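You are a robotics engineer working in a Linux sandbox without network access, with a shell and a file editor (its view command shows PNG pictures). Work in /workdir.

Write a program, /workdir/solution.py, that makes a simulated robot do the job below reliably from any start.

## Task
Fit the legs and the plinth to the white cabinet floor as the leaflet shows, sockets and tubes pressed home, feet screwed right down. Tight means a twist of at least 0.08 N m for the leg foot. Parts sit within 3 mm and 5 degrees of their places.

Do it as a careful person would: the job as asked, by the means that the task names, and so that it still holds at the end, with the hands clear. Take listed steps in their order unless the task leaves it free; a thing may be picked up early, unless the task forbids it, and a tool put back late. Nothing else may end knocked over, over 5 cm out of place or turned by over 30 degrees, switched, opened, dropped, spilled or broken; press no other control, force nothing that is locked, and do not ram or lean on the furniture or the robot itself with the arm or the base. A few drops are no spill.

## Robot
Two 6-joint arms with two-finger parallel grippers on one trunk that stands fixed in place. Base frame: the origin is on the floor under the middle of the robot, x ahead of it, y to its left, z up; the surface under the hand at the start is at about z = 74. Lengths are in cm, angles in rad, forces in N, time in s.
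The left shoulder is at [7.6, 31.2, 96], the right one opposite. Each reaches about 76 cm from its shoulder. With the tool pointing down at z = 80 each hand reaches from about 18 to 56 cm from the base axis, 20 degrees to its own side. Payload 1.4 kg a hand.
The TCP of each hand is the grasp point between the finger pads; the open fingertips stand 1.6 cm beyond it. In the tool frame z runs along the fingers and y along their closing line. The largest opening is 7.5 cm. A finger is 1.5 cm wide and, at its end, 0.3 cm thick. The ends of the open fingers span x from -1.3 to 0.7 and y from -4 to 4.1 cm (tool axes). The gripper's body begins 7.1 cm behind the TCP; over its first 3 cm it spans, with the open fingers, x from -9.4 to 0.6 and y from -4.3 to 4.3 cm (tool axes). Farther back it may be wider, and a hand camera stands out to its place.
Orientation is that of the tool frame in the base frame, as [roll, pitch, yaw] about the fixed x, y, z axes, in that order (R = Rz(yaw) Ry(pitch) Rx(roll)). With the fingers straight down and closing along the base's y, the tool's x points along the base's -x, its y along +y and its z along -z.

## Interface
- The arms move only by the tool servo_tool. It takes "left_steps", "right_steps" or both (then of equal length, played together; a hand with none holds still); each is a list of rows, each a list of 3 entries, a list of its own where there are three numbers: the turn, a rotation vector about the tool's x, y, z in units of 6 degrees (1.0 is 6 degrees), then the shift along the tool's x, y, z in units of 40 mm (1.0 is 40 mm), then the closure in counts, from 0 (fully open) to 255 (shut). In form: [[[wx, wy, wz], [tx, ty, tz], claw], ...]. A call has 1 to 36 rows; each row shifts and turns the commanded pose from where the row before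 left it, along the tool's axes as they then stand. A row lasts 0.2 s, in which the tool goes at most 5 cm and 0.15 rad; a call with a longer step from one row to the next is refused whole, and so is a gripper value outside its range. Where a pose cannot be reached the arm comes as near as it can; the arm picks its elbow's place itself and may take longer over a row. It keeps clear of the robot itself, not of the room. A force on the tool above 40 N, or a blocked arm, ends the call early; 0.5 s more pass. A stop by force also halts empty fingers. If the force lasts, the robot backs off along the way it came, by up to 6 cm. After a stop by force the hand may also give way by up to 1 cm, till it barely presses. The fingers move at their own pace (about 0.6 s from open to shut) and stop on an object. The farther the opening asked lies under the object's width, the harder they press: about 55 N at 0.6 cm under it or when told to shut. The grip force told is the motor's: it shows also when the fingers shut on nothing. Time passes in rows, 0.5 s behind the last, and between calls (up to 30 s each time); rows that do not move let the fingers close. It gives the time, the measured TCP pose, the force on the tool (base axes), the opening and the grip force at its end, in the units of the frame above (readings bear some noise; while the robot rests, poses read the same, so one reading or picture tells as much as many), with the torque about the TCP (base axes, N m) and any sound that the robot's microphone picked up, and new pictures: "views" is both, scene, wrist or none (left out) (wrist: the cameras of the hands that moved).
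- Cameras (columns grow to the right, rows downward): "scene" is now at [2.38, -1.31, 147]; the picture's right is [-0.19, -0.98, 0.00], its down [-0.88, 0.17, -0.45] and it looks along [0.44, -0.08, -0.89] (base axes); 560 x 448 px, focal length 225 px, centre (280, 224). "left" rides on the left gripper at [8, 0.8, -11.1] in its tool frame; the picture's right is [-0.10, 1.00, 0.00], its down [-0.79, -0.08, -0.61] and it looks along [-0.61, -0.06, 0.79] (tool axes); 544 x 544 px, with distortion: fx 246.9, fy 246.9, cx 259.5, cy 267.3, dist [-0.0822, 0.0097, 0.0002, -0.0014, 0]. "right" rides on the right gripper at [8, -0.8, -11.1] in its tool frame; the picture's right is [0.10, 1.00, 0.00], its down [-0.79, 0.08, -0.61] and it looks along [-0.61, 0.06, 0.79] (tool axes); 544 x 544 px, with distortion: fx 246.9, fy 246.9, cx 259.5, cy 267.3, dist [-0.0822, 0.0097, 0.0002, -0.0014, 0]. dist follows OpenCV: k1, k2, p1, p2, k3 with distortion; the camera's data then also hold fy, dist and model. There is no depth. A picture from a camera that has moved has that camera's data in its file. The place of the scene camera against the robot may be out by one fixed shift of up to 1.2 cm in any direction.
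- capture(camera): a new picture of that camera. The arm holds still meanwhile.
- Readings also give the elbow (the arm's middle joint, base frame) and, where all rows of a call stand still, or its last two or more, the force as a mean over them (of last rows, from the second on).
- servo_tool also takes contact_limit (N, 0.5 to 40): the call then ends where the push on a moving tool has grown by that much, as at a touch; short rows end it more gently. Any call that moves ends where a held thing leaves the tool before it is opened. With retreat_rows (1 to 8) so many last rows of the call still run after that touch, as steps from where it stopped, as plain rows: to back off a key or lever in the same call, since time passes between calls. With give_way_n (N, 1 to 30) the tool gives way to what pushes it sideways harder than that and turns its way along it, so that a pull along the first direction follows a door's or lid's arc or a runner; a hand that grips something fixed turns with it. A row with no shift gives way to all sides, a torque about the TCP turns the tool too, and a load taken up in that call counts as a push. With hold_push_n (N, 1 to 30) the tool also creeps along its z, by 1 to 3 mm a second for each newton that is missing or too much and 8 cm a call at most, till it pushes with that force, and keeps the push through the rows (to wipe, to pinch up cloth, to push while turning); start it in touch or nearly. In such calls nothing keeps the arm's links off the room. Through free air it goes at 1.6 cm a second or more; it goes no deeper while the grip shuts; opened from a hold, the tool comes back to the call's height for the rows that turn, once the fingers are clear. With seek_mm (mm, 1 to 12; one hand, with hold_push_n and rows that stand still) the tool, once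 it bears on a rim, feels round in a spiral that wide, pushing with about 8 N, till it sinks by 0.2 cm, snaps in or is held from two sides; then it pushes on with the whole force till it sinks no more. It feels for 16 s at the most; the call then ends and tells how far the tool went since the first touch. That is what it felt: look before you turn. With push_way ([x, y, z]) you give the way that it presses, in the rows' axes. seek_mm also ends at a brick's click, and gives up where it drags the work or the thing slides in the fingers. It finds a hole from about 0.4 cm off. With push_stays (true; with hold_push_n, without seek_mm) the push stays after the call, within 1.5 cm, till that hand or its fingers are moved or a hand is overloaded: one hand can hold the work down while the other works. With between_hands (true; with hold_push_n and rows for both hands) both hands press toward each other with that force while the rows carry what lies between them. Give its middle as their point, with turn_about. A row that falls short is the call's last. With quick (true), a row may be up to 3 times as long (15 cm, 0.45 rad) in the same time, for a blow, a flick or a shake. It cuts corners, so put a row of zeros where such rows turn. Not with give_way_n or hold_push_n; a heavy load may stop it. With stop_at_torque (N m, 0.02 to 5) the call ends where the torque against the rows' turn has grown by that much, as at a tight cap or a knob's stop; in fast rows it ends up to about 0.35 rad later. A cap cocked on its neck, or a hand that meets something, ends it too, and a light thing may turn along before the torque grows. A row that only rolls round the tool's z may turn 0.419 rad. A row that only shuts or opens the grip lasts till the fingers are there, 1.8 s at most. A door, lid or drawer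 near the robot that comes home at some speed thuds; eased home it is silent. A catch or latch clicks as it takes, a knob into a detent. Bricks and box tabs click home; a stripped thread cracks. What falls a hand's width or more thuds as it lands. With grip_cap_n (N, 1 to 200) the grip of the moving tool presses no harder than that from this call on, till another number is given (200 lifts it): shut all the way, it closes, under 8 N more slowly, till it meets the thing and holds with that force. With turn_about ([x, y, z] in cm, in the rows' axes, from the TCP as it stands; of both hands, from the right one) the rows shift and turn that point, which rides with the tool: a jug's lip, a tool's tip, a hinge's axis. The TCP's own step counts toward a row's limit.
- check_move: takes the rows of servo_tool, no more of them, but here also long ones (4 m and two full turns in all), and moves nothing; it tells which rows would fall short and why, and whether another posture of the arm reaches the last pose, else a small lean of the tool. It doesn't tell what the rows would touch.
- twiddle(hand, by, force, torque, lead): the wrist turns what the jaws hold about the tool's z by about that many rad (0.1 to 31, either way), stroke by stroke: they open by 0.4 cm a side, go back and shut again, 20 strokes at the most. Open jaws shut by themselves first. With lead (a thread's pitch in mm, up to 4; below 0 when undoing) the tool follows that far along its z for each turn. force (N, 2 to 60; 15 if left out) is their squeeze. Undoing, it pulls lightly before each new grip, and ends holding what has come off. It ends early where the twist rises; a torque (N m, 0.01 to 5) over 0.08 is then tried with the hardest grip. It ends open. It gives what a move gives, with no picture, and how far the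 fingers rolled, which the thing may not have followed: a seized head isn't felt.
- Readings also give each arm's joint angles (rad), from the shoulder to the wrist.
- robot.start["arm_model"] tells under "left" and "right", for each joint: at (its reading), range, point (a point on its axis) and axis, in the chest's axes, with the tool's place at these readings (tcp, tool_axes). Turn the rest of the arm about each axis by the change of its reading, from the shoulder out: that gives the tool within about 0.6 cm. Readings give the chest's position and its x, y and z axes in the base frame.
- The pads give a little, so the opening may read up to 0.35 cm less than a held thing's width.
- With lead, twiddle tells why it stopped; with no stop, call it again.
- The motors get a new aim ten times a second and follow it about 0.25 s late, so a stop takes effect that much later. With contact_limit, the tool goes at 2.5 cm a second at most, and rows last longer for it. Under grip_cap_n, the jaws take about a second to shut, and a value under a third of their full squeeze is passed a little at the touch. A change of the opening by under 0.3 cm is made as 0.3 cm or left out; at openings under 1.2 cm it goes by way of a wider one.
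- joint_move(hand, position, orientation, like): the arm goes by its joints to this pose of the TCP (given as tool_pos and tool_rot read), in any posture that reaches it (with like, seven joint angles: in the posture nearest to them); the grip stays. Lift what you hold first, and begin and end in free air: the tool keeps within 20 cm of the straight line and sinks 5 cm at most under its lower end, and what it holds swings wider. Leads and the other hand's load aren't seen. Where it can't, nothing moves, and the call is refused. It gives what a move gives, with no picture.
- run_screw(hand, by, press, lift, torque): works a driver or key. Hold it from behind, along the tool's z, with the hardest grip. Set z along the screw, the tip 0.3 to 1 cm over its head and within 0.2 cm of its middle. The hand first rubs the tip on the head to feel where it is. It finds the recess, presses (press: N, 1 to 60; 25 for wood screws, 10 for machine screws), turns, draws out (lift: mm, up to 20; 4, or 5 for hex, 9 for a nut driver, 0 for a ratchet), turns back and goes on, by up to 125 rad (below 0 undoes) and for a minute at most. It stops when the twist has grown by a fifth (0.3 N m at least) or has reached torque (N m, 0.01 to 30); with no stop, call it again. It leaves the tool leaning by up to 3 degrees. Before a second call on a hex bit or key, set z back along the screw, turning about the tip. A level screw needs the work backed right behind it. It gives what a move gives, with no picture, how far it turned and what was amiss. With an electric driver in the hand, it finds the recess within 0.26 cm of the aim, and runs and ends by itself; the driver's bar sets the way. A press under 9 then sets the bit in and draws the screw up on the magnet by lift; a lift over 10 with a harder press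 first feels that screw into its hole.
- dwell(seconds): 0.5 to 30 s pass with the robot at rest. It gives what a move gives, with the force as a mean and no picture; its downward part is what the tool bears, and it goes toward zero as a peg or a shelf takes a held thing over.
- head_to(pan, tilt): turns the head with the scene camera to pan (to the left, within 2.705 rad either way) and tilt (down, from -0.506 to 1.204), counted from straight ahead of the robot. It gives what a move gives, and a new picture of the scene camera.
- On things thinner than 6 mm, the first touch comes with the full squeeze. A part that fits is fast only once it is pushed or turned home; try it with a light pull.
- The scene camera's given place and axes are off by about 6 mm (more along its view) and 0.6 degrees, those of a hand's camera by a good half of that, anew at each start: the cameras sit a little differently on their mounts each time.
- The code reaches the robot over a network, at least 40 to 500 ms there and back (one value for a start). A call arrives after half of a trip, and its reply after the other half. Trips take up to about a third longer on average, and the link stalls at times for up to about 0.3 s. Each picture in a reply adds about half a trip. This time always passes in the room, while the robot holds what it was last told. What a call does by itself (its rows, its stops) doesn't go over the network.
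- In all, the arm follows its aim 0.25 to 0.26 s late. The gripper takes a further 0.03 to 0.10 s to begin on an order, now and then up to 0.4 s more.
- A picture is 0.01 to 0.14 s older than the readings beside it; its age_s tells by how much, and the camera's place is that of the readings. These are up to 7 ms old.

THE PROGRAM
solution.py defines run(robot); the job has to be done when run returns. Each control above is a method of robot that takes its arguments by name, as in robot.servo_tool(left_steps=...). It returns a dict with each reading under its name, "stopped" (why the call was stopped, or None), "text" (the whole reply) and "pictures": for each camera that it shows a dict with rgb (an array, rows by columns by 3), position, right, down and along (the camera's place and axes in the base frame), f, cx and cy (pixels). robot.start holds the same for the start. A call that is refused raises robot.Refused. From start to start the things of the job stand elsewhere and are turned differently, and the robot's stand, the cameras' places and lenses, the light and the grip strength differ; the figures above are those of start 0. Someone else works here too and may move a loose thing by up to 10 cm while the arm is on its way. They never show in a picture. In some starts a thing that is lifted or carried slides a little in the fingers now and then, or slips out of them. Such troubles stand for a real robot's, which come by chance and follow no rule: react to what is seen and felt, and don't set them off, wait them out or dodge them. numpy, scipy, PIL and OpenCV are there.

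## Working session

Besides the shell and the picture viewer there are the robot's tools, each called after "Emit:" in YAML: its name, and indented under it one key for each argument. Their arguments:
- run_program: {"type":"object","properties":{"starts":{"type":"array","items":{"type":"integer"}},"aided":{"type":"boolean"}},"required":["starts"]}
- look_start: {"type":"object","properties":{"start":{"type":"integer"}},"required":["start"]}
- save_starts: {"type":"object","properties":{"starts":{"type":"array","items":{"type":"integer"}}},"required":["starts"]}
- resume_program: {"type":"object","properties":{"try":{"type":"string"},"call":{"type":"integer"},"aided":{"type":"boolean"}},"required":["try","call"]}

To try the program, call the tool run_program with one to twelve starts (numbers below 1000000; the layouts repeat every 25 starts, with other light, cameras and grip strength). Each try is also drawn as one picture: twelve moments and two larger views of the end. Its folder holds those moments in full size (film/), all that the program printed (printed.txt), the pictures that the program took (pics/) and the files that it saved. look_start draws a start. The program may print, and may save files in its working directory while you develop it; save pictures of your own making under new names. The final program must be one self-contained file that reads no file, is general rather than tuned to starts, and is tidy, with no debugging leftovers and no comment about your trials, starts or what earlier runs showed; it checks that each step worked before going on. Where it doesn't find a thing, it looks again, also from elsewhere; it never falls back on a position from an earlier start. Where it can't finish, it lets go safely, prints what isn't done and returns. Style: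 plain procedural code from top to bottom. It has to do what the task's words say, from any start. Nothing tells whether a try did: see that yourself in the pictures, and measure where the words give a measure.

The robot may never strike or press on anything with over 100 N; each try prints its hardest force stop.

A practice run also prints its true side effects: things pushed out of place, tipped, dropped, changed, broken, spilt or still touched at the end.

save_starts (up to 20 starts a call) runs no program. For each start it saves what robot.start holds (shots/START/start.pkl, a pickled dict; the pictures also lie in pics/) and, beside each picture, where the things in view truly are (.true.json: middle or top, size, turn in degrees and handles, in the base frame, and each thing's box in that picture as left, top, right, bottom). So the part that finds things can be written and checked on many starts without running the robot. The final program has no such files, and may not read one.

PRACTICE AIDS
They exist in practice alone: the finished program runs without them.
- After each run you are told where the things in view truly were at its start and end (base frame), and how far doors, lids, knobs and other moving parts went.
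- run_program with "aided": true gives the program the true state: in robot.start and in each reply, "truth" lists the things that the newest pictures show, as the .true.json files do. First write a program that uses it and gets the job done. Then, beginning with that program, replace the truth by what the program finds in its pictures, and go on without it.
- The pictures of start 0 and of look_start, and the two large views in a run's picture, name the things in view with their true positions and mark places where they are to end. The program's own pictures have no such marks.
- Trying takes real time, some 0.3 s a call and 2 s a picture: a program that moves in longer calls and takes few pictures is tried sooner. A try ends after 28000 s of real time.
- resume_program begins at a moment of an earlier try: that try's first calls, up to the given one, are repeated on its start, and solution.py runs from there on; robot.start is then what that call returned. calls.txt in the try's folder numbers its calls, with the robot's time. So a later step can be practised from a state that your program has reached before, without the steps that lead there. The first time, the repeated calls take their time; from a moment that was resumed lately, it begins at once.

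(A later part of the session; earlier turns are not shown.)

Emit:
run_program:
  starts: [130,131,132,133,134,135,136,137,138,139]

```text
start 130: the program ran to its end; ended at 2000 s after 749 calls; force stops 0; side effects: none; picture: runs/047_start130/film.png
truly, at the start (base frame, cm): plinth clip middle [46.8, -32.1, 75.7], turned -156.0 degrees; plinth clip middle [56.6, -40.9, 75.7], turned 79.0 degrees; plinth board middle [44.0, -50.6, 78.9], turned -180.0 degrees; leg socket middle [28.0, 15.8, 75.6], turned -1.0 degrees; leg tube middle [62.7, 14.4, 75.6], turned 20.0 degrees; leg foot middle [62.8, -13.0, 75.7], turned -116.0 degrees; leg socket middle [30.0, 29.9, 75.6], turned -78.0 degrees; leg tube middle [51.5, 19.0, 78.2], turned -106.0 degrees; leg foot middle [29.0, -58.8, 75.7], turned 140.0 degrees; leg socket middle [40.8, 18.1, 75.6], turned 1.0 degrees; leg tube middle [58.7, 22.6, 75.6], turned 133.0 degrees; leg foot middle [27.2, -41.2, 75.7], turned 125.0 degrees; leg socket middle [46.8, 28.9, 75.6], turned -52.0 degrees; leg tube middle [63.4, 31.0, 75.6], turned 150.0 degrees; leg foot middle [38.2, -61.6, 75.7], turned 57.0 degrees; cabinet floor middle [44.5, -9.0, 74.9], turned -90.0 degrees
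truly, at the end (base frame, cm): plinth clip middle [50.4, -19.5, 79.7], turned -90.0 degrees; plinth clip middle [50.3, 1.5, 79.8], turned -90.0 degrees; plinth board middle [53.6, -9.0, 80.7], turned -90.0 degrees; leg socket middle [49.7, -19.5, 76.4], turned 0.0 degrees; leg tube middle [49.6, 1.5, 80.5], turned 75.0 degrees; leg foot middle [36.0, -19.5, 84.2], turned -127.0 degrees; leg socket middle [49.7, 1.5, 76.5], turned -90.0 degrees; leg tube middle [49.7, -19.5, 80.4], turned -95.0 degrees; leg foot middle [49.5, 1.5, 84.2], turned 151.0 degrees; leg socket middle [36.0, 1.5, 76.5], turned 0.0 degrees; leg tube middle [36.0, -19.5, 80.4], turned 129.0 degrees; leg foot middle [36.0, 1.5, 84.2], turned -16.0 degrees; leg socket middle [36.0, -19.5, 76.5], turned 180.0 degrees; leg tube middle [36.0, 1.5, 80.4], turned -60.0 degrees; leg foot middle [49.7, -19.5, 84.1], turned 142.0 degrees
Setback with leg socket 1: the fingers missed the leg socket
Setback with plinth board 1: the plinth is not where it should be
All parts are fitted.

start 131: the program ran to its end; ended at 1860 s after 640 calls; force stops 0; side effects: none; picture: runs/047_start131/film.png
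truly, at the start (base frame, cm): plinth clip middle [50.2, -40.6, 75.7], turned 76.0 degrees; plinth clip middle [24.1, -41.0, 75.7], turned 151.0 degrees; plinth board middle [44.0, -55.6, 78.9], turned -180.0 degrees; leg socket middle [30.4, 11.6, 75.6], turned -171.0 degrees; leg tube middle [51.1, 6.3, 75.6], turned -23.0 degrees; leg foot middle [52.0, -48.6, 75.7], turned -127.0 degrees; leg socket middle [29.6, 20.4, 75.6], turned 27.0 degrees; leg tube middle [72.3, 5.2, 75.6], turned 165.0 degrees; leg foot middle [43.1, -65.6, 75.7], turned 130.0 degrees; leg socket middle [40.0, 8.8, 75.6], turned -107.0 degrees; leg tube middle [64.2, 19.4, 75.6], turned -59.0 degrees; leg foot middle [37.5, -51.0, 76.0], turned 3.0 degrees; leg socket middle [39.3, 21.4, 75.6], turned -8.0 degrees; leg tube middle [49.1, 20.2, 75.6], turned 171.0 degrees; leg foot middle [26.2, -32.1, 75.7], turned -58.0 degrees; cabinet floor middle [44.5, -14.0, 74.9], turned -90.0 degrees
truly, at the end (base frame, cm): plinth clip middle [50.4, -3.5, 79.7], turned -90.0 degrees; plinth clip middle [50.2, -24.5, 79.7], turned -90.0 degrees; plinth board middle [53.5, -14.0, 80.7], turned -90.0 degrees; leg socket middle [49.6, -24.5, 76.5], turned 0.0 degrees; leg tube middle [49.6, -24.5, 80.4], turned -110.0 degrees; leg foot middle [49.6, -24.5, 84.2], turned -101.0 degrees; leg socket middle [35.9, -24.5, 76.5], turned 0.0 degrees; leg tube middle [36.0, -3.5, 80.4], turned -44.0 degrees; leg foot middle [49.7, -3.5, 84.1], turned 133.0 degrees; leg socket middle [49.7, -3.5, 76.4], turned 90.0 degrees; leg tube middle [49.7, -3.5, 80.4], turned -150.0 degrees; leg foot middle [36.0, -3.5, 84.2], turned -142.0 degrees; leg socket middle [36.0, -3.5, 76.5], turned 0.0 degrees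; leg tube middle [35.9, -24.5, 80.4], turned -115.0 degrees; leg foot middle [35.9, -24.5, 84.2], turned -71.0 degrees
Setback with leg tube 1: the leg tube does not sit on its seat
All parts are fitted.

start 132: the program ran to its end; ended at 3623 s after 1124 calls; force stops 0; side effects: none; picture: runs/047_start132/film.png
truly, at the start (base frame, cm): plinth clip middle [55.3, -69.0, 75.7], turned 0.0 degrees; plinth clip middle [74.2, -49.5, 75.7], turned -155.0 degrees; plinth board middle [54.0, -55.6, 78.9], turned -180.0 degrees; leg socket middle [38.0, 13.6, 75.6], turned 56.0 degrees; leg tube middle [74.5, 10.4, 75.6], turned -141.0 degrees; leg foot middle [61.0, -42.5, 75.7], turned 86.0 degrees; leg socket middle [45.7, 30.8, 75.6], turned -40.0 degrees; leg tube middle [63.6, 10.8, 75.6], turned 154.0 degrees; leg foot middle [38.3, -33.3, 75.7], turned -8.0 degrees; leg socket middle [48.1, 9.1, 75.6], turned -107.0 degrees; leg tube middle [80.6, 20.4, 75.6], turned 112.0 degrees; leg foot middle [36.5, -17.1, 75.7], turned -10.0 degrees; leg socket middle [47.2, 20.3, 75.6], turned -93.0 degrees; leg tube middle [56.5, 29.7, 75.6], turned 178.0 degrees; leg foot middle [36.1, -47.5, 75.7], turned -141.0 degrees; cabinet floor middle [54.5, -14.0, 74.9], turned -90.0 degrees
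truly, at the end (base frame, cm): plinth clip middle [60.2, -24.5, 79.7], turned -92.0 degrees; plinth clip middle [60.3, -3.5, 79.7], turned -89.0 degrees; plinth board middle [74.1, -6.5, 75.1], turned -95.0 degrees; leg socket middle [59.7, -24.5, 76.4], turned -90.0 degrees; leg tube middle [46.0, -24.5, 80.4], turned 3.0 degrees; leg foot middle [46.0, -24.5, 84.1], turned 90.0 degrees; leg socket middle [46.0, -3.4, 76.5], turned 180.0 degrees; leg tube middle [59.7, -24.5, 80.4], turned 112.0 degrees; leg foot middle [46.0, -3.4, 84.2], turned 19.0 degrees; leg socket middle [59.7, -3.5, 76.5], turned -90.0 degrees; leg tube middle [46.0, -3.4, 80.4], turned 133.0 degrees; leg foot middle [59.7, -3.5, 84.2], turned 16.0 degrees; leg socket middle [46.0, -24.5, 76.4], turned 180.0 degrees; leg tube middle [59.7, -3.5, 80.4], turned 126.0 degrees; leg foot middle [59.7, -24.5, 84.1], turned -137.0 degrees
Setback with leg socket 1: the leg socket is not where it was
Setback with leg tube 3: the leg tube is not where it was
Setback with plinth board 1: a pose is out of reach
Setback with plinth board 1: there is no plinth board that can be taken
Setback with plinth board 1: there is no plinth board that can be taken
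Setback with plinth board 1: there is no plinth board that can be taken
Setback with plinth board 1: there is no plinth board that can be taken
Setback with plinth board 1: there is no plinth board that can be taken
Setback with plinth board 1: there is no plinth board that can be taken
Setback with plinth board 1: there is no plinth board that can be taken
Setback with plinth board 1: there is no plinth board that can be taken
Setback with plinth board 1: there is no plinth board that can be taken
Not done: plinth board 1

start 133: the program ran to its end; ended at 2295 s after 839 calls; force stops 0; side effects: none; picture: runs/047_start133/film.png
truly, at the start (base frame, cm): plinth clip middle [63.1, -35.3, 75.7], turned 90.0 degrees; plinth clip middle [62.9, -26.3, 75.7], turned 127.0 degrees; plinth board middle [44.0, -45.6, 78.9], turned -180.0 degrees; leg socket middle [29.8, 17.3, 75.6], turned 36.0 degrees; leg tube middle [66.0, 16.1, 75.6], turned -74.0 degrees; leg foot middle [47.0, -39.8, 75.7], turned 53.0 degrees; leg socket middle [31.1, 31.5, 75.6], turned -39.0 degrees; leg tube middle [56.4, 22.4, 75.6], turned 90.0 degrees; leg foot middle [26.0, -24.4, 75.7], turned -161.0 degrees; leg socket middle [40.8, 15.6, 75.6], turned 10.0 degrees; leg tube middle [43.0, 24.6, 75.6], turned 27.0 degrees; leg foot middle [32.9, -41.7, 75.7], turned -25.0 degrees; leg socket middle [44.6, 40.6, 75.6], turned 50.0 degrees; leg tube middle [55.0, 31.7, 75.6], turned -173.0 degrees; leg foot middle [59.9, -52.2, 75.7], turned 155.0 degrees; cabinet floor middle [44.5, -4.0, 74.9], turned -90.0 degrees
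truly, at the end (base frame, cm): plinth clip middle [50.4, 6.3, 79.7], turned -95.0 degrees; plinth clip middle [59.9, -13.9, 76.9], turned -102.0 degrees; plinth board middle [64.6, -4.4, 78.1], turned -76.0 degrees; leg socket middle [55.5, -13.0, 78.7], turned 4.0 degrees; leg tube middle [36.1, -14.6, 80.4], turned 46.0 degrees; leg foot middle [62.8, -14.5, 76.7], turned 33.0 degrees; leg socket middle [36.1, 6.5, 76.5], turned -90.0 degrees; leg tube middle [49.8, 6.5, 80.4], turned -136.0 degrees; leg foot middle [36.1, -14.6, 84.2], turned 35.0 degrees; leg socket middle [49.8, 6.5, 76.4], turned 0.0 degrees; leg tube middle [59.2, -13.8, 77.7], turned -103.0 degrees; leg foot middle [36.1, 6.5, 84.2], turned -151.0 degrees; leg socket middle [36.1, -14.6, 76.5], turned -90.0 degrees; leg tube middle [36.1, 6.5, 80.4], turned -58.0 degrees; leg foot middle [49.8, 6.5, 84.1], turned -127.0 degrees
Setback with plinth board 1: a pose is out of reach
Setback with plinth board 1: the plinth is not where it should be
Setback with plinth board 1: there is no plinth board that can be taken
Setback with plinth board 1: there is no plinth board that can be taken
Setback with plinth board 1: there is no plinth board that can be taken
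Setback with plinth board 1: there is no plinth board that can be taken
Setback with plinth board 1: there is no plinth board that can be taken
Setback with plinth board 1: there is no plinth board that can be taken
Setback with plinth board 1: there is no plinth board that can be taken
Setback with plinth board 1: there is no plinth board that can be taken
Not done: plinth board 1

start 134: the program ran to its end; ended at 1817 s after 610 calls; force stops 0; side effects: none; picture: runs/047_start134/film.png
truly, at the start (base frame, cm): plinth clip middle [65.4, -40.3, 75.7], turned 51.0 degrees; plinth clip middle [44.6, -41.8, 75.7], turned 25.0 degrees; plinth board middle [39.0, -55.6, 78.9], turned -180.0 degrees; leg socket middle [28.3, 13.4, 75.6], turned -162.0 degrees; leg tube middle [51.8, 9.6, 78.2], turned -71.0 degrees; leg foot middle [34.5, -32.7, 75.7], turned 150.0 degrees; leg socket middle [28.0, 26.4, 75.6], turned 20.0 degrees; leg tube middle [47.8, 15.1, 78.2], turned -90.0 degrees; leg foot middle [35.4, -46.4, 76.5], turned -90.0 degrees; leg socket middle [37.7, 9.9, 75.6], turned 56.0 degrees; leg tube middle [48.1, 24.1, 75.6], turned -116.0 degrees; leg foot middle [22.1, -30.9, 75.7], turned 22.0 degrees; leg socket middle [38.8, 26.2, 75.6], turned -65.0 degrees; leg tube middle [34.5, 36.4, 75.6], turned -42.0 degrees; leg foot middle [27.6, -46.4, 76.5], turned -90.0 degrees; cabinet floor middle [39.5, -14.0, 74.9], turned -90.0 degrees
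truly, at the end (base frame, cm): plinth clip middle [45.4, -3.5, 79.7], turned -90.0 degrees; plinth clip middle [45.4, -24.5, 79.7], turned -90.0 degrees; plinth board middle [48.6, -13.9, 80.7], turned -90.0 degrees; leg socket middle [44.6, -24.5, 76.5], turned 0.0 degrees; leg tube middle [44.7, -24.5, 80.4], turned -79.0 degrees; leg foot middle [44.7, -24.5, 84.2], turned 121.0 degrees; leg socket middle [31.0, -3.5, 76.5], turned 0.0 degrees; leg tube middle [44.7, -3.5, 80.4], turned 72.0 degrees; leg foot middle [30.9, -24.5, 84.2], turned -94.0 degrees; leg socket middle [30.9, -24.5, 76.5], turned 90.0 degrees; leg tube middle [31.0, -3.5, 80.4], turned 56.0 degrees; leg foot middle [44.7, -3.5, 84.2], turned -130.0 degrees; leg socket middle [44.7, -3.5, 76.5], turned 90.0 degrees; leg tube middle [30.9, -24.5, 80.4], turned 120.0 degrees; leg foot middle [31.0, -3.5, 84.2], turned -86.0 degrees
All parts are fitted.

start 135: the program ran to its end; ended at 2039 s after 745 calls; force stops 0; side effects: none; picture: runs/047_start135/film.png
truly, at the start (base frame, cm): plinth clip middle [44.0, -47.9, 75.7], turned -18.0 degrees; plinth clip middle [47.7, -33.3, 75.7], turned -8.0 degrees; plinth board middle [39.0, -40.6, 78.9], turned -180.0 degrees; leg socket middle [31.0, 22.8, 75.6], turned -96.0 degrees; leg tube middle [54.5, 25.9, 75.6], turned -113.0 degrees; leg foot middle [28.1, -49.6, 75.7], turned -59.0 degrees; leg socket middle [31.8, 37.1, 75.6], turned -142.0 degrees; leg tube middle [47.8, 24.5, 78.2], turned -80.0 degrees; leg foot middle [62.9, -16.0, 75.7], turned 160.0 degrees; leg socket middle [39.7, 23.7, 75.6], turned -67.0 degrees; leg tube middle [63.2, 41.0, 75.6], turned 159.0 degrees; leg foot middle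 [50.6, -24.9, 75.7], turned 115.0 degrees; leg socket middle [48.0, 37.4, 75.6], turned 138.0 degrees; leg tube middle [54.2, 51.8, 75.6], turned -155.0 degrees; leg foot middle [21.4, -10.7, 75.7], turned -75.0 degrees; cabinet floor middle [39.5, 1.0, 74.9], turned -90.0 degrees
truly, at the end (base frame, cm): plinth clip middle [45.4, 11.5, 79.7], turned -90.0 degrees; plinth clip middle [45.3, -9.5, 79.7], turned -90.0 degrees; plinth board middle [48.5, 0.9, 80.7], turned -90.0 degrees; leg socket middle [31.0, 11.4, 76.5], turned -90.0 degrees; leg tube middle [44.6, 11.5, 80.4], turned -131.0 degrees; leg foot middle [44.7, -9.6, 84.2], turned 12.0 degrees; leg socket middle [44.7, -9.6, 76.5], turned 90.0 degrees; leg tube middle [44.7, -9.6, 80.4], turned -129.0 degrees; leg foot middle [31.1, -9.6, 84.2], turned 152.0 degrees; leg socket middle [31.0, -9.6, 76.5], turned -90.0 degrees; leg tube middle [30.9, 11.4, 80.4], turned -31.0 degrees; leg foot middle [44.6, 11.5, 84.2], turned 173.0 degrees; leg socket middle [44.7, 11.5, 76.5], turned 90.0 degrees; leg tube middle [31.1, -9.6, 80.5], turned -56.0 degrees; leg foot middle [30.9, 11.4, 84.2], turned -66.0 degrees; white swatch middle [27.0, -91.0, 74.9], turned -86.0 degrees
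Setback with leg foot 4: something is in the way of the fingers
All parts are fitted.

start 136: the program ran to its end; ended at 2270 s after 815 calls; force stops 0; side effects: none; picture: runs/047_start136/film.png
truly, at the start (base frame, cm): plinth clip middle [56.5, -36.4, 75.7], turned 70.0 degrees; plinth clip middle [32.0, -29.4, 75.7], turned 28.0 degrees; plinth board middle [49.0, -45.6, 78.9], turned -180.0 degrees; leg socket middle [39.9, 25.9, 75.6], turned -52.0 degrees; leg tube middle [77.6, 21.1, 75.6], turned -9.0 degrees; leg foot middle [45.4, -28.6, 76.5], turned -90.0 degrees; leg socket middle [43.3, 42.8, 75.6], turned -140.0 degrees; leg tube middle [62.9, 21.1, 75.6], turned 125.0 degrees; leg foot middle [32.0, -38.2, 75.7], turned 61.0 degrees; leg socket middle [44.9, 16.4, 75.6], turned 16.0 degrees; leg tube middle [63.1, 31.3, 75.6], turned 113.0 degrees; leg foot middle [29.3, -12.4, 75.7], turned 157.0 degrees; leg socket middle [52.8, 35.4, 75.6], turned 112.0 degrees; leg tube middle [67.0, 42.3, 75.6], turned 148.0 degrees; leg foot middle [32.0, -21.6, 75.7], turned -76.0 degrees; cabinet floor middle [49.5, -4.0, 74.9], turned -90.0 degrees
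truly, at the end (base frame, cm): plinth clip middle [55.4, 6.5, 79.7], turned -90.0 degrees; plinth clip middle [55.4, -14.5, 79.7], turned -90.0 degrees; plinth board middle [58.6, -3.9, 80.7], turned -90.0 degrees; leg socket middle [41.0, 6.5, 76.5], turned -90.0 degrees; leg tube middle [41.0, -14.5, 80.4], turned 61.0 degrees; leg foot middle [41.0, 6.5, 84.2], turned 165.0 degrees; leg socket middle [41.0, -14.5, 76.5], turned 90.0 degrees; leg tube middle [54.7, 6.5, 80.4], turned 176.0 degrees; leg foot middle [41.0, -14.5, 84.2], turned -44.0 degrees; leg socket middle [54.7, -14.5, 76.4], turned 0.0 degrees; leg tube middle [54.7, -14.5, 80.4], turned -105.0 degrees; leg foot middle [54.7, 6.5, 84.1], turned 123.0 degrees; leg socket middle [54.7, 6.5, 76.4], turned 90.0 degrees; leg tube middle [41.0, 6.5, 80.4], turned -67.0 degrees; leg foot middle [54.7, -14.5, 84.1], turned -72.0 degrees
Setback with leg tube 1: a move was stopped in row 6 (left hand): the held thing left the tool; the commanded pose is now the measured one
All parts are fitted.

start 137: the program ran to its end; ended at 1858 s after 674 calls; force stops 0; side effects: none; picture: runs/047_start137/film.png
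truly, at the start (base frame, cm): plinth clip middle [24.0, -69.2, 75.7], turned -102.0 degrees; plinth clip middle [53.8, -50.0, 75.7], turned -2.0 degrees; plinth board middle [39.0, -60.6, 78.9], turned -180.0 degrees; leg socket middle [23.7, 10.1, 75.6], turned 55.0 degrees; leg tube middle [49.9, 6.0, 75.6], turned -160.0 degrees; leg foot middle [45.1, -39.1, 75.7], turned 79.0 degrees; leg socket middle [27.2, 27.0, 75.6], turned -30.0 degrees; leg tube middle [51.0, 14.0, 75.6], turned 13.0 degrees; leg socket middle [37.7, 4.6, 75.6], turned -177.0 degrees; leg tube middle [60.4, 22.8, 75.6], turned -167.0 degrees; leg foot middle [32.9, -38.5, 75.7], turned -140.0 degrees; leg socket middle [43.8, 24.1, 75.6], turned 106.0 degrees; leg tube middle [46.0, 32.4, 75.6], turned 24.0 degrees; leg foot middle [22.4, -24.5, 75.7], turned 86.0 degrees; cabinet floor middle [39.5, -19.0, 74.9], turned -90.0 degrees
truly, at the end (base frame, cm): plinth clip middle [45.3, -29.5, 79.7], turned -90.0 degrees; plinth clip middle [45.4, -8.5, 79.7], turned -90.0 degrees; plinth board middle [48.6, -19.1, 80.7], turned -90.0 degrees; leg socket middle [44.7, -8.5, 76.4], turned 0.0 degrees; leg tube middle [31.0, -29.5, 80.4], turned -129.0 degrees; leg foot middle [44.7, -29.5, 84.1], turned 150.0 degrees; leg socket middle [31.0, -29.5, 76.5], turned 180.0 degrees; leg tube middle [44.7, -8.5, 80.4], turned -69.0 degrees; leg foot middle [31.0, -29.5, 84.2], turned 102.0 degrees; leg socket middle [44.7, -29.5, 76.4], turned 0.0 degrees; leg tube middle [31.0, -8.5, 80.4], turned 53.0 degrees; leg foot middle [31.0, -8.5, 84.2], turned -104.0 degrees; leg socket middle [31.0, -8.5, 76.5], turned 90.0 degrees; leg tube middle [44.7, -29.5, 80.4], turned -96.0 degrees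; leg foot middle [44.7, -8.5, 84.1], turned -165.0 degrees
Setback with leg tube 1: a move was stopped in row 6 (right hand): the held thing left the tool; the commanded pose is now the measured one
All parts are fitted.

start 138: the program ran to its end; ended at 1794 s after 622 calls; force stops 0; side effects: none; picture: runs/047_start138/film.png
truly, at the start (base frame, cm): plinth clip middle [48.2, -39.0, 75.7], turned 35.0 degrees; plinth clip middle [55.7, -47.3, 75.7], turned -112.0 degrees; plinth board middle [39.0, -55.6, 78.9], turned -180.0 degrees; leg socket middle [23.8, 8.8, 75.6], turned -20.0 degrees; leg tube middle [48.2, 9.6, 75.6], turned 174.0 degrees; leg foot middle [21.7, -28.6, 75.7], turned 171.0 degrees; leg socket middle [29.7, 33.1, 75.6], turned -32.0 degrees; leg tube middle [49.9, 14.9, 78.2], turned -95.0 degrees; leg foot middle [41.3, -46.2, 75.7], turned 19.0 degrees; leg socket middle [37.4, 11.4, 75.6], turned -160.0 degrees; leg tube middle [44.9, 21.5, 75.6], turned 18.0 degrees; leg foot middle [21.3, -35.4, 75.7], turned -160.0 degrees; leg socket middle [28.8, 20.9, 75.6], turned 151.0 degrees; leg tube middle [52.6, 34.3, 75.6], turned 60.0 degrees; leg foot middle [25.3, -62.3, 75.7], turned 9.0 degrees; cabinet floor middle [39.5, -14.0, 74.9], turned -90.0 degrees
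truly, at the end (base frame, cm): plinth clip middle [45.4, -3.6, 79.7], turned -90.0 degrees; plinth clip middle [45.3, -24.6, 79.7], turned -90.0 degrees; plinth board middle [48.5, -14.0, 80.7], turned -90.0 degrees; leg socket middle [30.9, -24.6, 76.5], turned 90.0 degrees; leg tube middle [31.0, -3.6, 80.4], turned -115.0 degrees; leg foot middle [30.9, -24.6, 84.2], turned 123.0 degrees; leg socket middle [31.0, -3.6, 76.5], turned -90.0 degrees; leg tube middle [44.6, -24.6, 80.4], turned -95.0 degrees; leg foot middle [44.7, -3.6, 84.1], turned 15.0 degrees; leg socket middle [44.6, -24.6, 76.4], turned 180.0 degrees; leg tube middle [44.7, -3.6, 80.4], turned -148.0 degrees; leg foot middle [31.0, -3.6, 84.1], turned 76.0 degrees; leg socket middle [44.7, -3.6, 76.4], turned -90.0 degrees; leg tube middle [30.9, -24.6, 80.4], turned 91.0 degrees; leg foot middle [44.6, -24.6, 84.1], turned 16.0 degrees
All parts are fitted.

start 139: the program ran to its end; ended at 2293 s after 903 calls; force stops 1, the hardest at 152 N; side effects: none; picture: runs/047_start139/film.png
truly, at the start (base frame, cm): plinth clip middle [67.8, -16.4, 75.7], turned -8.0 degrees; plinth clip middle [55.4, -46.7, 75.7], turned 28.0 degrees; plinth board middle [49.0, -55.6, 78.9], turned -180.0 degrees; leg socket middle [33.3, 10.6, 75.6], turned 25.0 degrees; leg tube middle [53.0, 8.0, 75.6], turned -180.0 degrees; leg foot middle [63.3, -36.7, 75.7], turned 1.0 degrees; leg socket middle [39.7, 24.7, 75.6], turned 112.0 degrees; leg tube middle [57.6, 16.3, 78.2], turned -94.0 degrees; leg socket middle [42.7, 6.5, 75.6], turned -170.0 degrees; leg tube middle [64.6, 10.6, 75.6], turned -174.0 degrees; leg foot middle [31.4, -24.6, 75.7], turned 48.0 degrees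; leg socket middle [51.8, 24.6, 75.6], turned 33.0 degrees; leg tube middle [64.0, 22.1, 75.6], turned -71.0 degrees; leg foot middle [66.5, -46.8, 75.7], turned -14.0 degrees; cabinet floor middle [49.5, -14.0, 74.9], turned -90.0 degrees
truly, at the end (base frame, cm): plinth clip middle [55.3, -24.4, 79.7], turned -89.0 degrees; plinth clip middle [55.3, -3.4, 79.8], turned -90.0 degrees; plinth board middle [58.5, -13.9, 80.7], turned -90.0 degrees; leg socket middle [54.7, -24.5, 76.4], turned 0.0 degrees; leg tube middle [54.5, -3.5, 80.5], turned 143.0 degrees; leg foot middle [41.0, -3.5, 84.2], turned -11.0 degrees; leg socket middle [41.0, -24.5, 76.5], turned 90.0 degrees; leg tube middle [54.7, -24.5, 80.4], turned -89.0 degrees; leg foot middle [54.4, -3.5, 84.2], turned -35.0 degrees; leg socket middle [54.6, -3.5, 76.5], turned 180.0 degrees; leg tube middle [41.0, -24.5, 80.4], turned -114.0 degrees; leg foot middle [54.7, -24.5, 84.1], turned -49.0 degrees; leg socket middle [41.0, -3.5, 76.5], turned 0.0 degrees; leg tube middle [41.0, -3.5, 80.4], turned -83.0 degrees; leg foot middle [41.0, -24.5, 84.2], turned -2.0 degrees
Setback with leg tube 2: the leg tube has not gone home
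Setback with leg tube 4: the leg tube does not sit right
Setback with leg tube 4: the leg tube does not sit on its seat
Setback with plinth clip 1: the plinth clip does not go onto its seat
Setback with plinth clip 1: a move was stopped in row 3 (right hand): the force on the tool passed its limit at 152 N (the readings are from after the stop); the commanded pose is now the measured one
Setback with leg foot 2: the leg foot is not where it was
All parts are fitted.
```

View /workdir/runs/047_start133/film.png

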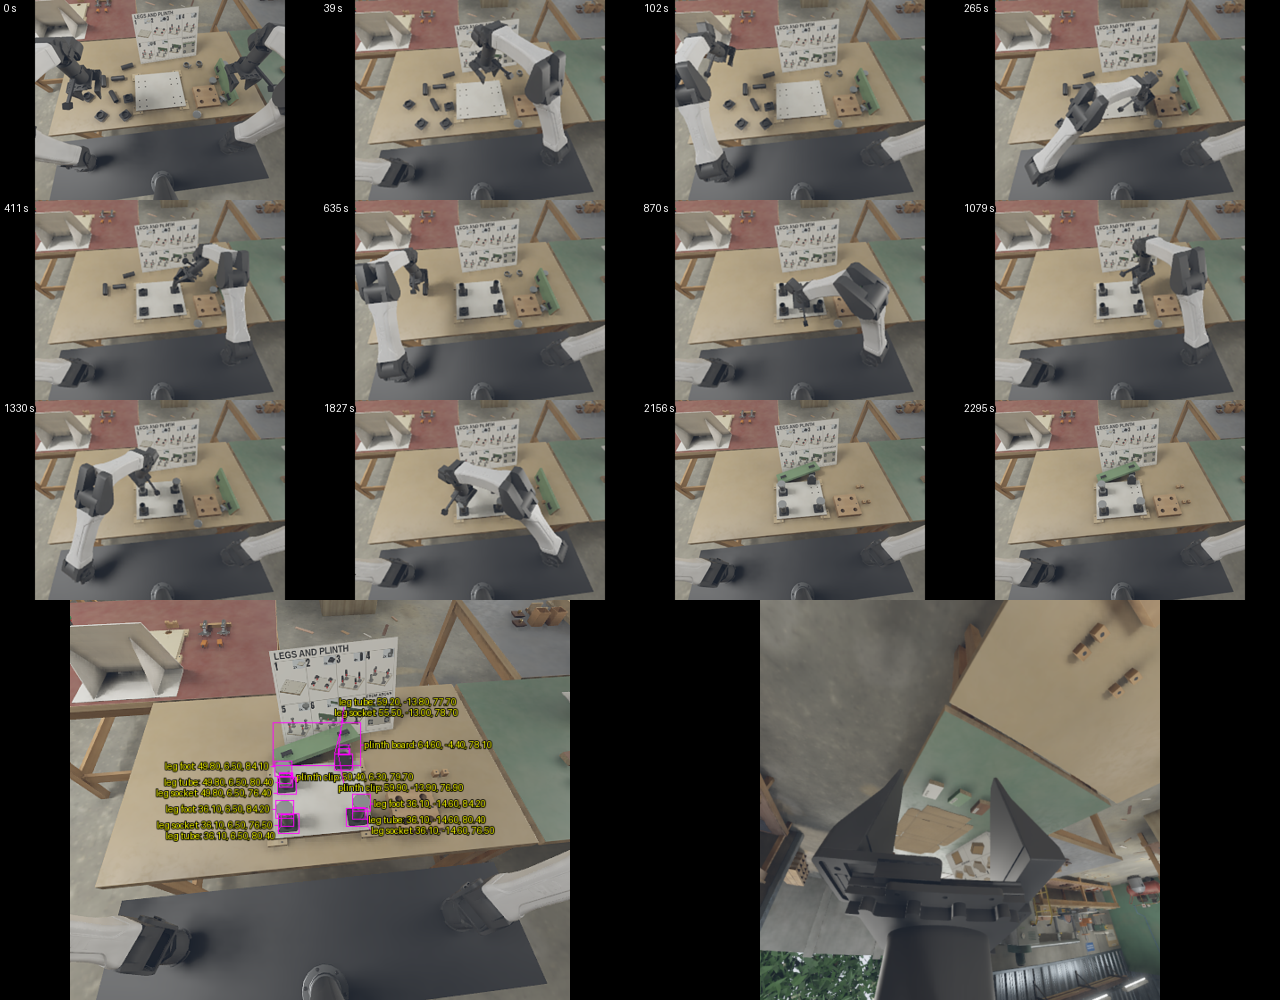

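```bash
cd /workdir; sed -n 1,150p src/l_plinth.py; ls runs/047_start133 | head; ls runs/047_start133/pics | wc -l
```

```text
# ---------------------------------------------------------------- the plinth
# One hand can't hold the plinth upright as far out as its place. So it is first stood between
# the legs; there each hand pinches one end, askew.

PLINTH_SEAT = shift([8.55, 0, PLINTH.home])
PLINTH_STANDS = shift([[x, 0, FLOOR_TOP] for x in (-3, -2, -1)])
SLOTS = np.array([[0, 10.5, 4], [0, -10.5, 4]])
ENDS = np.array([[0, 15, 4], [0, -15, 4]])
LEG_HEIGHT = FOOT.home + FOOT.height - FLOOR_TOP


def clip_yaw(clip):
    """Look from both sides how far a clip is turned on its tube."""
    poses, views = seats(CLIP, clip.seat) @ turn(Z, np.arange(0, 360, 3) * DEG), []
    for _ in range(3):
        sides = np.array([-Y, Y]) @ clip.pose[:3, :3].T
        look_at(spot(clip.pose, [3.2, 0, 2.5]) + 1.6 * sides, unit(sides + 1.3 * Z), 14, views, 2)
        signs = [np.maximum(sign, 0.3 * sign) for sign in (part_signs(view, [clip]) for view in views)]
        edges = [(edge_maps(view, *cells(view, middle(clip))[::-1].astype(int)), view.unexplained) for view in views]
        best = best_match(views, signs, CLIP, poses, CELL, edges)
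        print(f'  clip {clip.seat} v{DEV.n - 1} {len(views)} yaw {np.arctan2(best.pose[1, 0], best.pose[0, 0]) / DEG:.0f} merit {best.merit:.1f}', versus(CLIP, best.pose))  #D
        if best.merit > 10:
            break
    pose = max(poses, key=lambda pose: pose[:3, 0] @ best.pose[:3, 0])
    fits = [fit(view, CLIP, pose, spread([0.05] * 3, [0, 0, 6]), [clip]) for view in views] + [(pose, 0.1)]
    tab = sum(share ** 4 * pose[:3, 0] for pose, share in fits)
    yaw = np.arctan2(tab[1], tab[0])
    clip.pose = seats(CLIP, clip.seat)[0] @ turn(Z, yaw)
    print(f'  fine yaw {yaw / DEG:.0f}')  #D
    return yaw


def plan_nudge(clip, yaw):
    """The arm, and the poses of its shut fingers, that push a clip's tab round toward the plinth's side."""
    side, tube = np.sign(yaw), shift(LEGS[clip.seat])
    goal = make_thing(CLIP, clip.pose @ turn(Z, -side * min(abs(yaw), 50 * DEG)))
    tips = spot(tube @ turn(Z, yaw + side * np.linspace(55 * DEG, 15 * DEG - min(abs(yaw), 50 * DEG), 40)), [3.2, 0, 6.4])
    heading, slant, roll = (a.ravel() * DEG for a in np.meshgrid(range(-120, 121, 10), range(0, 76, 5), range(0, 360, 15)))
    hands = turn(Z, heading) @ turn(Y, -slant) @ turn(Z, roll) @ DOWN @ shift([0.1, 0, -1.45])
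    best = Record(cost=np.inf)
    for arm in job.arms:
        costs = sum(joint_strain(arm, shift(tip) @ hands) for tip in (tips[0] + HOVER * Z, tips[0], tips[-1]))
        costs = with_crowding(costs + slant ** 2 + parked(arm), arm, shift(tips[0]) @ hands, 0, job.things + job.bench)
        for tip in tips[[15, 30]]:
            costs = with_crowding(costs, arm, shift(tip) @ hands, 0, all_but(clip))
        if costs.min() < best.cost:
            best = Record(cost=costs.min(), arm=arm, poses=shift(tips) @ hands[costs.argmin()])
    if np.isinf(best.cost):
        raise Setback("the fingertips don't reach the clip's tab")
    gaps = arm_gaps(best.arm, posture(best.arm, best.poses, -0.1), 0, [goal])[0]
    print(f'  nudge {best.arm.name} cost {best.cost:.1f} z', best.poses[0][:3, 2], 'y', best.poses[0][:3, 1], np.argmax(gaps <= max(gaps.min(), 0)))  #D
    return best.arm, best.poses[:1 + np.argmax(gaps <= max(gaps.min(), 0))]


def square_clip(clip):
    """A clip is free to turn on its tube; see that its tab faces the plinth's place."""
    for _ in range(8):
        yaw = clip_yaw(clip)
        if abs(yaw) < 10 * DEG:
            return
        arm, poses = plan_nudge(clip, yaw)
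        ready_fingers(arm, 0)
        travel(arm, shift(HOVER * Z) @ poses[0], rest=0)
        land(arm, poses[0], height=HOVER)
        follow(arm, posture(arm, poses[::-2][::-1], -0.1))
        follow(arm, posture(arm, poses[:-13:-4], -0.1), rest=0)
        follow(arm, upward_path(arm, HOVER), rest=0)
    raise Setback("a plinth clip does not face the plinth's side")


def plan_pinch(arm, plinth):
    """Choose how a hand takes its end of the plinth: as squarely and as deep as its reach allows."""
    heading, slant, bite = (a.ravel() for a in np.meshgrid(np.arange(0, 46, 2.5) * DEG, np.arange(40, 76, 5) * DEG, [1.1, 1.5, 1.9]))
    depth = (PLINTH.high[0] * np.sin(heading) + bite) / np.cos(heading)
    widths = PLINTH.high[0] * np.cos(heading) + depth * np.sin(heading)
    grasps = (shift(np.outer(arm.side * (15 - depth), Y) + 6.5 * Z) @ turn(Z, arm.side * (heading - 90 * DEG))
              @ shift(np.outer(arm.side * widths / 2, Y)) @ turn(Y, -slant) @ DOWN @ shift([0.85, 0, -1.6]))
    places = np.array([plinth.pose, PLINTH_SEAT, shift(X) @ PLINTH_SEAT, PLINTH_STANDS[-1]])
    costs = strain(arm, places[:, None] @ grasps, LEG_HEIGHT + 1.5).mean(0) + (heading / (20 * DEG)) ** 2 + 3 / bite ** 2
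    for place in places[:2]:
        costs = with_crowding(costs, arm, place @ grasps, widths + 0.8, all_but(plinth))
    if np.isinf(costs.min()):
        raise Setback(f"the {arm.name} hand can't reach the end of the plinth")
    print(f'  fork {arm.name} {heading[costs.argmin()] / DEG:.0f} {slant[costs.argmin()] / DEG:.0f} {bite[costs.argmin()]} cost {costs.min():.1f}')  #D
    arm.grip, arm.width = inv(grasps[costs.argmin()]), widths[costs.argmin()]


def joined(poses):
    """The plinth's pose from two, each of which is right at one end."""
    left, right = map(spot, poses, ENDS)
    along = unit(left - right)
    front = unit(np.cross(along, sum(poses)[:3, 2]))
    return frame(front, along, np.cross(front, along), (left + right) / 2) @ shift(-ENDS.mean(0))


def end_signs(view, pose, shifts):
    """How well the plinth's near end fits the picture and the cabinet floor, for each of these shifts.

    Its lower and upper edge are the first that are met from its middle outward, but the lower
    one does not show against the side of the cabinet floor, which is of the same board.
    """
    end, eye, signs = 15 * view.arm.side, spot(inv(pose), spot(view.pose)), []
    for height, outward in [(0, -1), (PLINTH.height, 1)]:
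        ladder = np.arange(-2.6, 3, 0.04)
        rungs = plane_grid(height + outward * ladder, np.linspace(0.4, 1.2, 9), end)[..., [1, 2, 0]]
        colours = np.log(colours_at(view, project(view, apply(pose, rungs))).mean(1) + 15)
        colours += colours - colours.mean(1, keepdims=True)
        steps = norm(colours[4:] - colours[:-4], axis=1)
        first = steps / (steps + 0.05 + np.maximum.accumulate(np.r_[np.full(7, 0.1), steps[:-7]]))
        corners = shifts @ pose[:3, :3] + [0.8, end, height]
        seen_at = eye[2] + (corners[..., 2] - eye[2]) * (end - eye[1]) / (corners[..., 1] - eye[1])
        signs.append(np.interp(outward * (seen_at - height), ladder[2:-2], first))
    lower = spot(pose, [0.8, end, 0]) + shifts
    gap = lower[..., 2] - FLOOR_TOP
    merged = (abs(MAP[0, 0, 1] + CELL * cells(view, lower)[..., 0]) > FLOOR_HALF[1] - 0.15) & (gap < 0.15)
    return np.maximum(signs[0], 0.45 * merged) + signs[1] + np.interp(gap, [-0.4, -0.05, 0.05, 0.2], [-1, 0.15, 0.15, 0])


def place_plinth(plinth, views):
    """The plinth's pose by a view of each end, and the least share of its edges that were found."""
    shifts = plane_grid(np.arange(-1.5, 1.51, 0.05), np.arange(-2, 2.01, 0.04), 0)[..., [2, 0, 1]]
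    poses = [fit(view, PLINTH, plinth.pose, spread([0.3, 0.3, 0.3], [0, 2, 0]), [plinth])[0] for view in views]
    for _ in range(2):
        poses = [shift((spot(plinth.pose, end) - spot(pose, end)) * [0, 1, 1]) @ pose for pose, end in zip(poses, ENDS)]
        signs = [end_signs(view, pose, shifts) - abs(shifts) @ [0, 0.15, 0.15] for view, pose in zip(views, poses)]
        along = sum(sign.max(1) for sign in signs).argmax()
        pose = joined([shift(shifts[along, sign[along].argmax()]) @ pose for pose, sign in zip(poses, signs)])
        poses, shares = zip(*(fit(view, PLINTH, pose, spread([0.25, 0.1, 0.05], [0, 2, 0.5]), [plinth]) for view in views))
    return joined(poses), min(shares)


def see_plinth(plinth):
    """Set the plinth's pose by what each hand's camera shows of its own end."""
    pose, share = place_plinth(plinth, [hand_view(arm) for arm in job.arms])
    print(f'    see v{DEV.n - 1} {share:.2f}', mmdeg(step_to(plinth.pose, pose)), 'seat', mmdeg(step_to(PLINTH_SEAT, pose)), versus(PLINTH, pose))  #D
    if share < 0.35:
        job.things.remove(plinth)
        raise Setback("the plinth is not where it should be")
    plinth.pose = pose


def regrip(plinth):
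    """See how the plinth sits in both hands."""
    see_plinth(plinth)
    for arm in job.arms:
        arm.grip = inv(tool_pose(arm)) @ plinth.pose


def both_hold():
    return min(arm.opening for arm in job.arms) > 1
calls.txt
film
film.png
pics
printed.txt
solution.py
366
```

```bash
cd /workdir && cat mont.py; for s in 132 133; do echo == $s; ls runs/047_start$s/pics | grep png | tail -75 | tr '\n' ' '; echo; done; cat runs/047_start133/pics/$(ls runs/047_start133/pics | grep json | tail -1); grep -n "" runs/047_start133/calls.txt | sed -n '1,3p'
```

```text
import cv2, numpy as np, sys
def montage(ims, cols, out):
    h=max(i.shape[0] for i in ims); w=max(i.shape[1] for i in ims)
    rows=(len(ims)+cols-1)//cols
    M=np.zeros((rows*h,cols*w,3),np.uint8)
    for k,i in enumerate(ims):
        M[(k//cols)*h:(k//cols)*h+i.shape[0],(k%cols)*w:(k%cols)*w+i.shape[1]]=i
    cv2.imwrite(out,M)
== 132
635_right.png 637_right.png 639_right.png 641_right.png 643_right.png 646_right.png 657_right.png 659_right.png 661_right.png 663_right.png 665_right.png 667_right.png 677_right.png 679_right.png 682_right.png 684_right.png 686_right.png 688_right.png 694_right.png 698_right.png 700_right.png 706_right.png 718_right.png 720_right.png 727_right.png 733_right.png 742_right.png 747_right.png 752_right.png 757_right.png 763_right.png 768_right.png 773_right.png 778_right.png 783_right.png 788_right.png 793_right.png 799_right.png 804_right.png 809_right.png 814_right.png 817_right.png 823_right.png 829_right.png 838_right.png 844_right.png 849_right.png 854_right.png 859_right.png 864_right.png 869_right.png 874_right.png 879_right.png 884_right.png 890_right.png 895_right.png 900_right.png 905_right.png 910_right.png 915_right.png 920_right.png 925_right.png 930_right.png 936_right.png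 941_right.png 946_right.png 949_right.png 955_right.png 961_right.png 970_right.png 975_right.png 981_right.png 986_right.png 991_right.png 996_right.png 
== 133
641_right.png 646_right.png 652_right.png 657_right.png 662_right.png 667_right.png 672_right.png 676_right.png 685_right.png 687_right.png 689_right.png 691_right.png 693_right.png 700_right.png 706_right.png 717_right.png 722_right.png 727_right.png 732_right.png 738_right.png 743_right.png 748_right.png 753_right.png 758_right.png 763_right.png 768_right.png 772_right.png 778_right.png 782_right.png 784_right.png 786_right.png 796_right.png 798_right.png 800_right.png 803_left.png 809_left.png 810_right.png 815_left.png 815_right.png 816_left.png 816_right.png 817_left.png 817_right.png 818_left.png 818_right.png 821_left.png 821_right.png 823_left.png 823_right.png 826_left.png 826_right.png 828_left.png 828_right.png 831_left.png 831_right.png 835_left.png 835_right.png 844_left.png 845_right.png 853_scene.png 855_right.png 858_left.png 860_left.png 864_scene.png 866_right.png 869_left.png 871_left.png 879_scene.png 881_right.png 883_right.png 886_left.png 894_scene.png 896_left.png 898_left.png 900_left.png 
{"position": [32.96, 19.0, 106.73], "right": [-0.1279, 0.9907, -0.047], "down": [0.7197, 0.1254, 0.6829], "along": [0.6824, 0.0534, -0.7291], "f": 246.9, "cx": 259.5, "cy": 267.3, "fy": 246.9, "dist": [-0.0822, 0.0097, 0.0002, -0.0014, 0], "model": "radial", "age_s": 0.044}1:1 3.2 s servo_tool
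2:2 6.3 s servo_tool
3:3 7.5 s head_to
```

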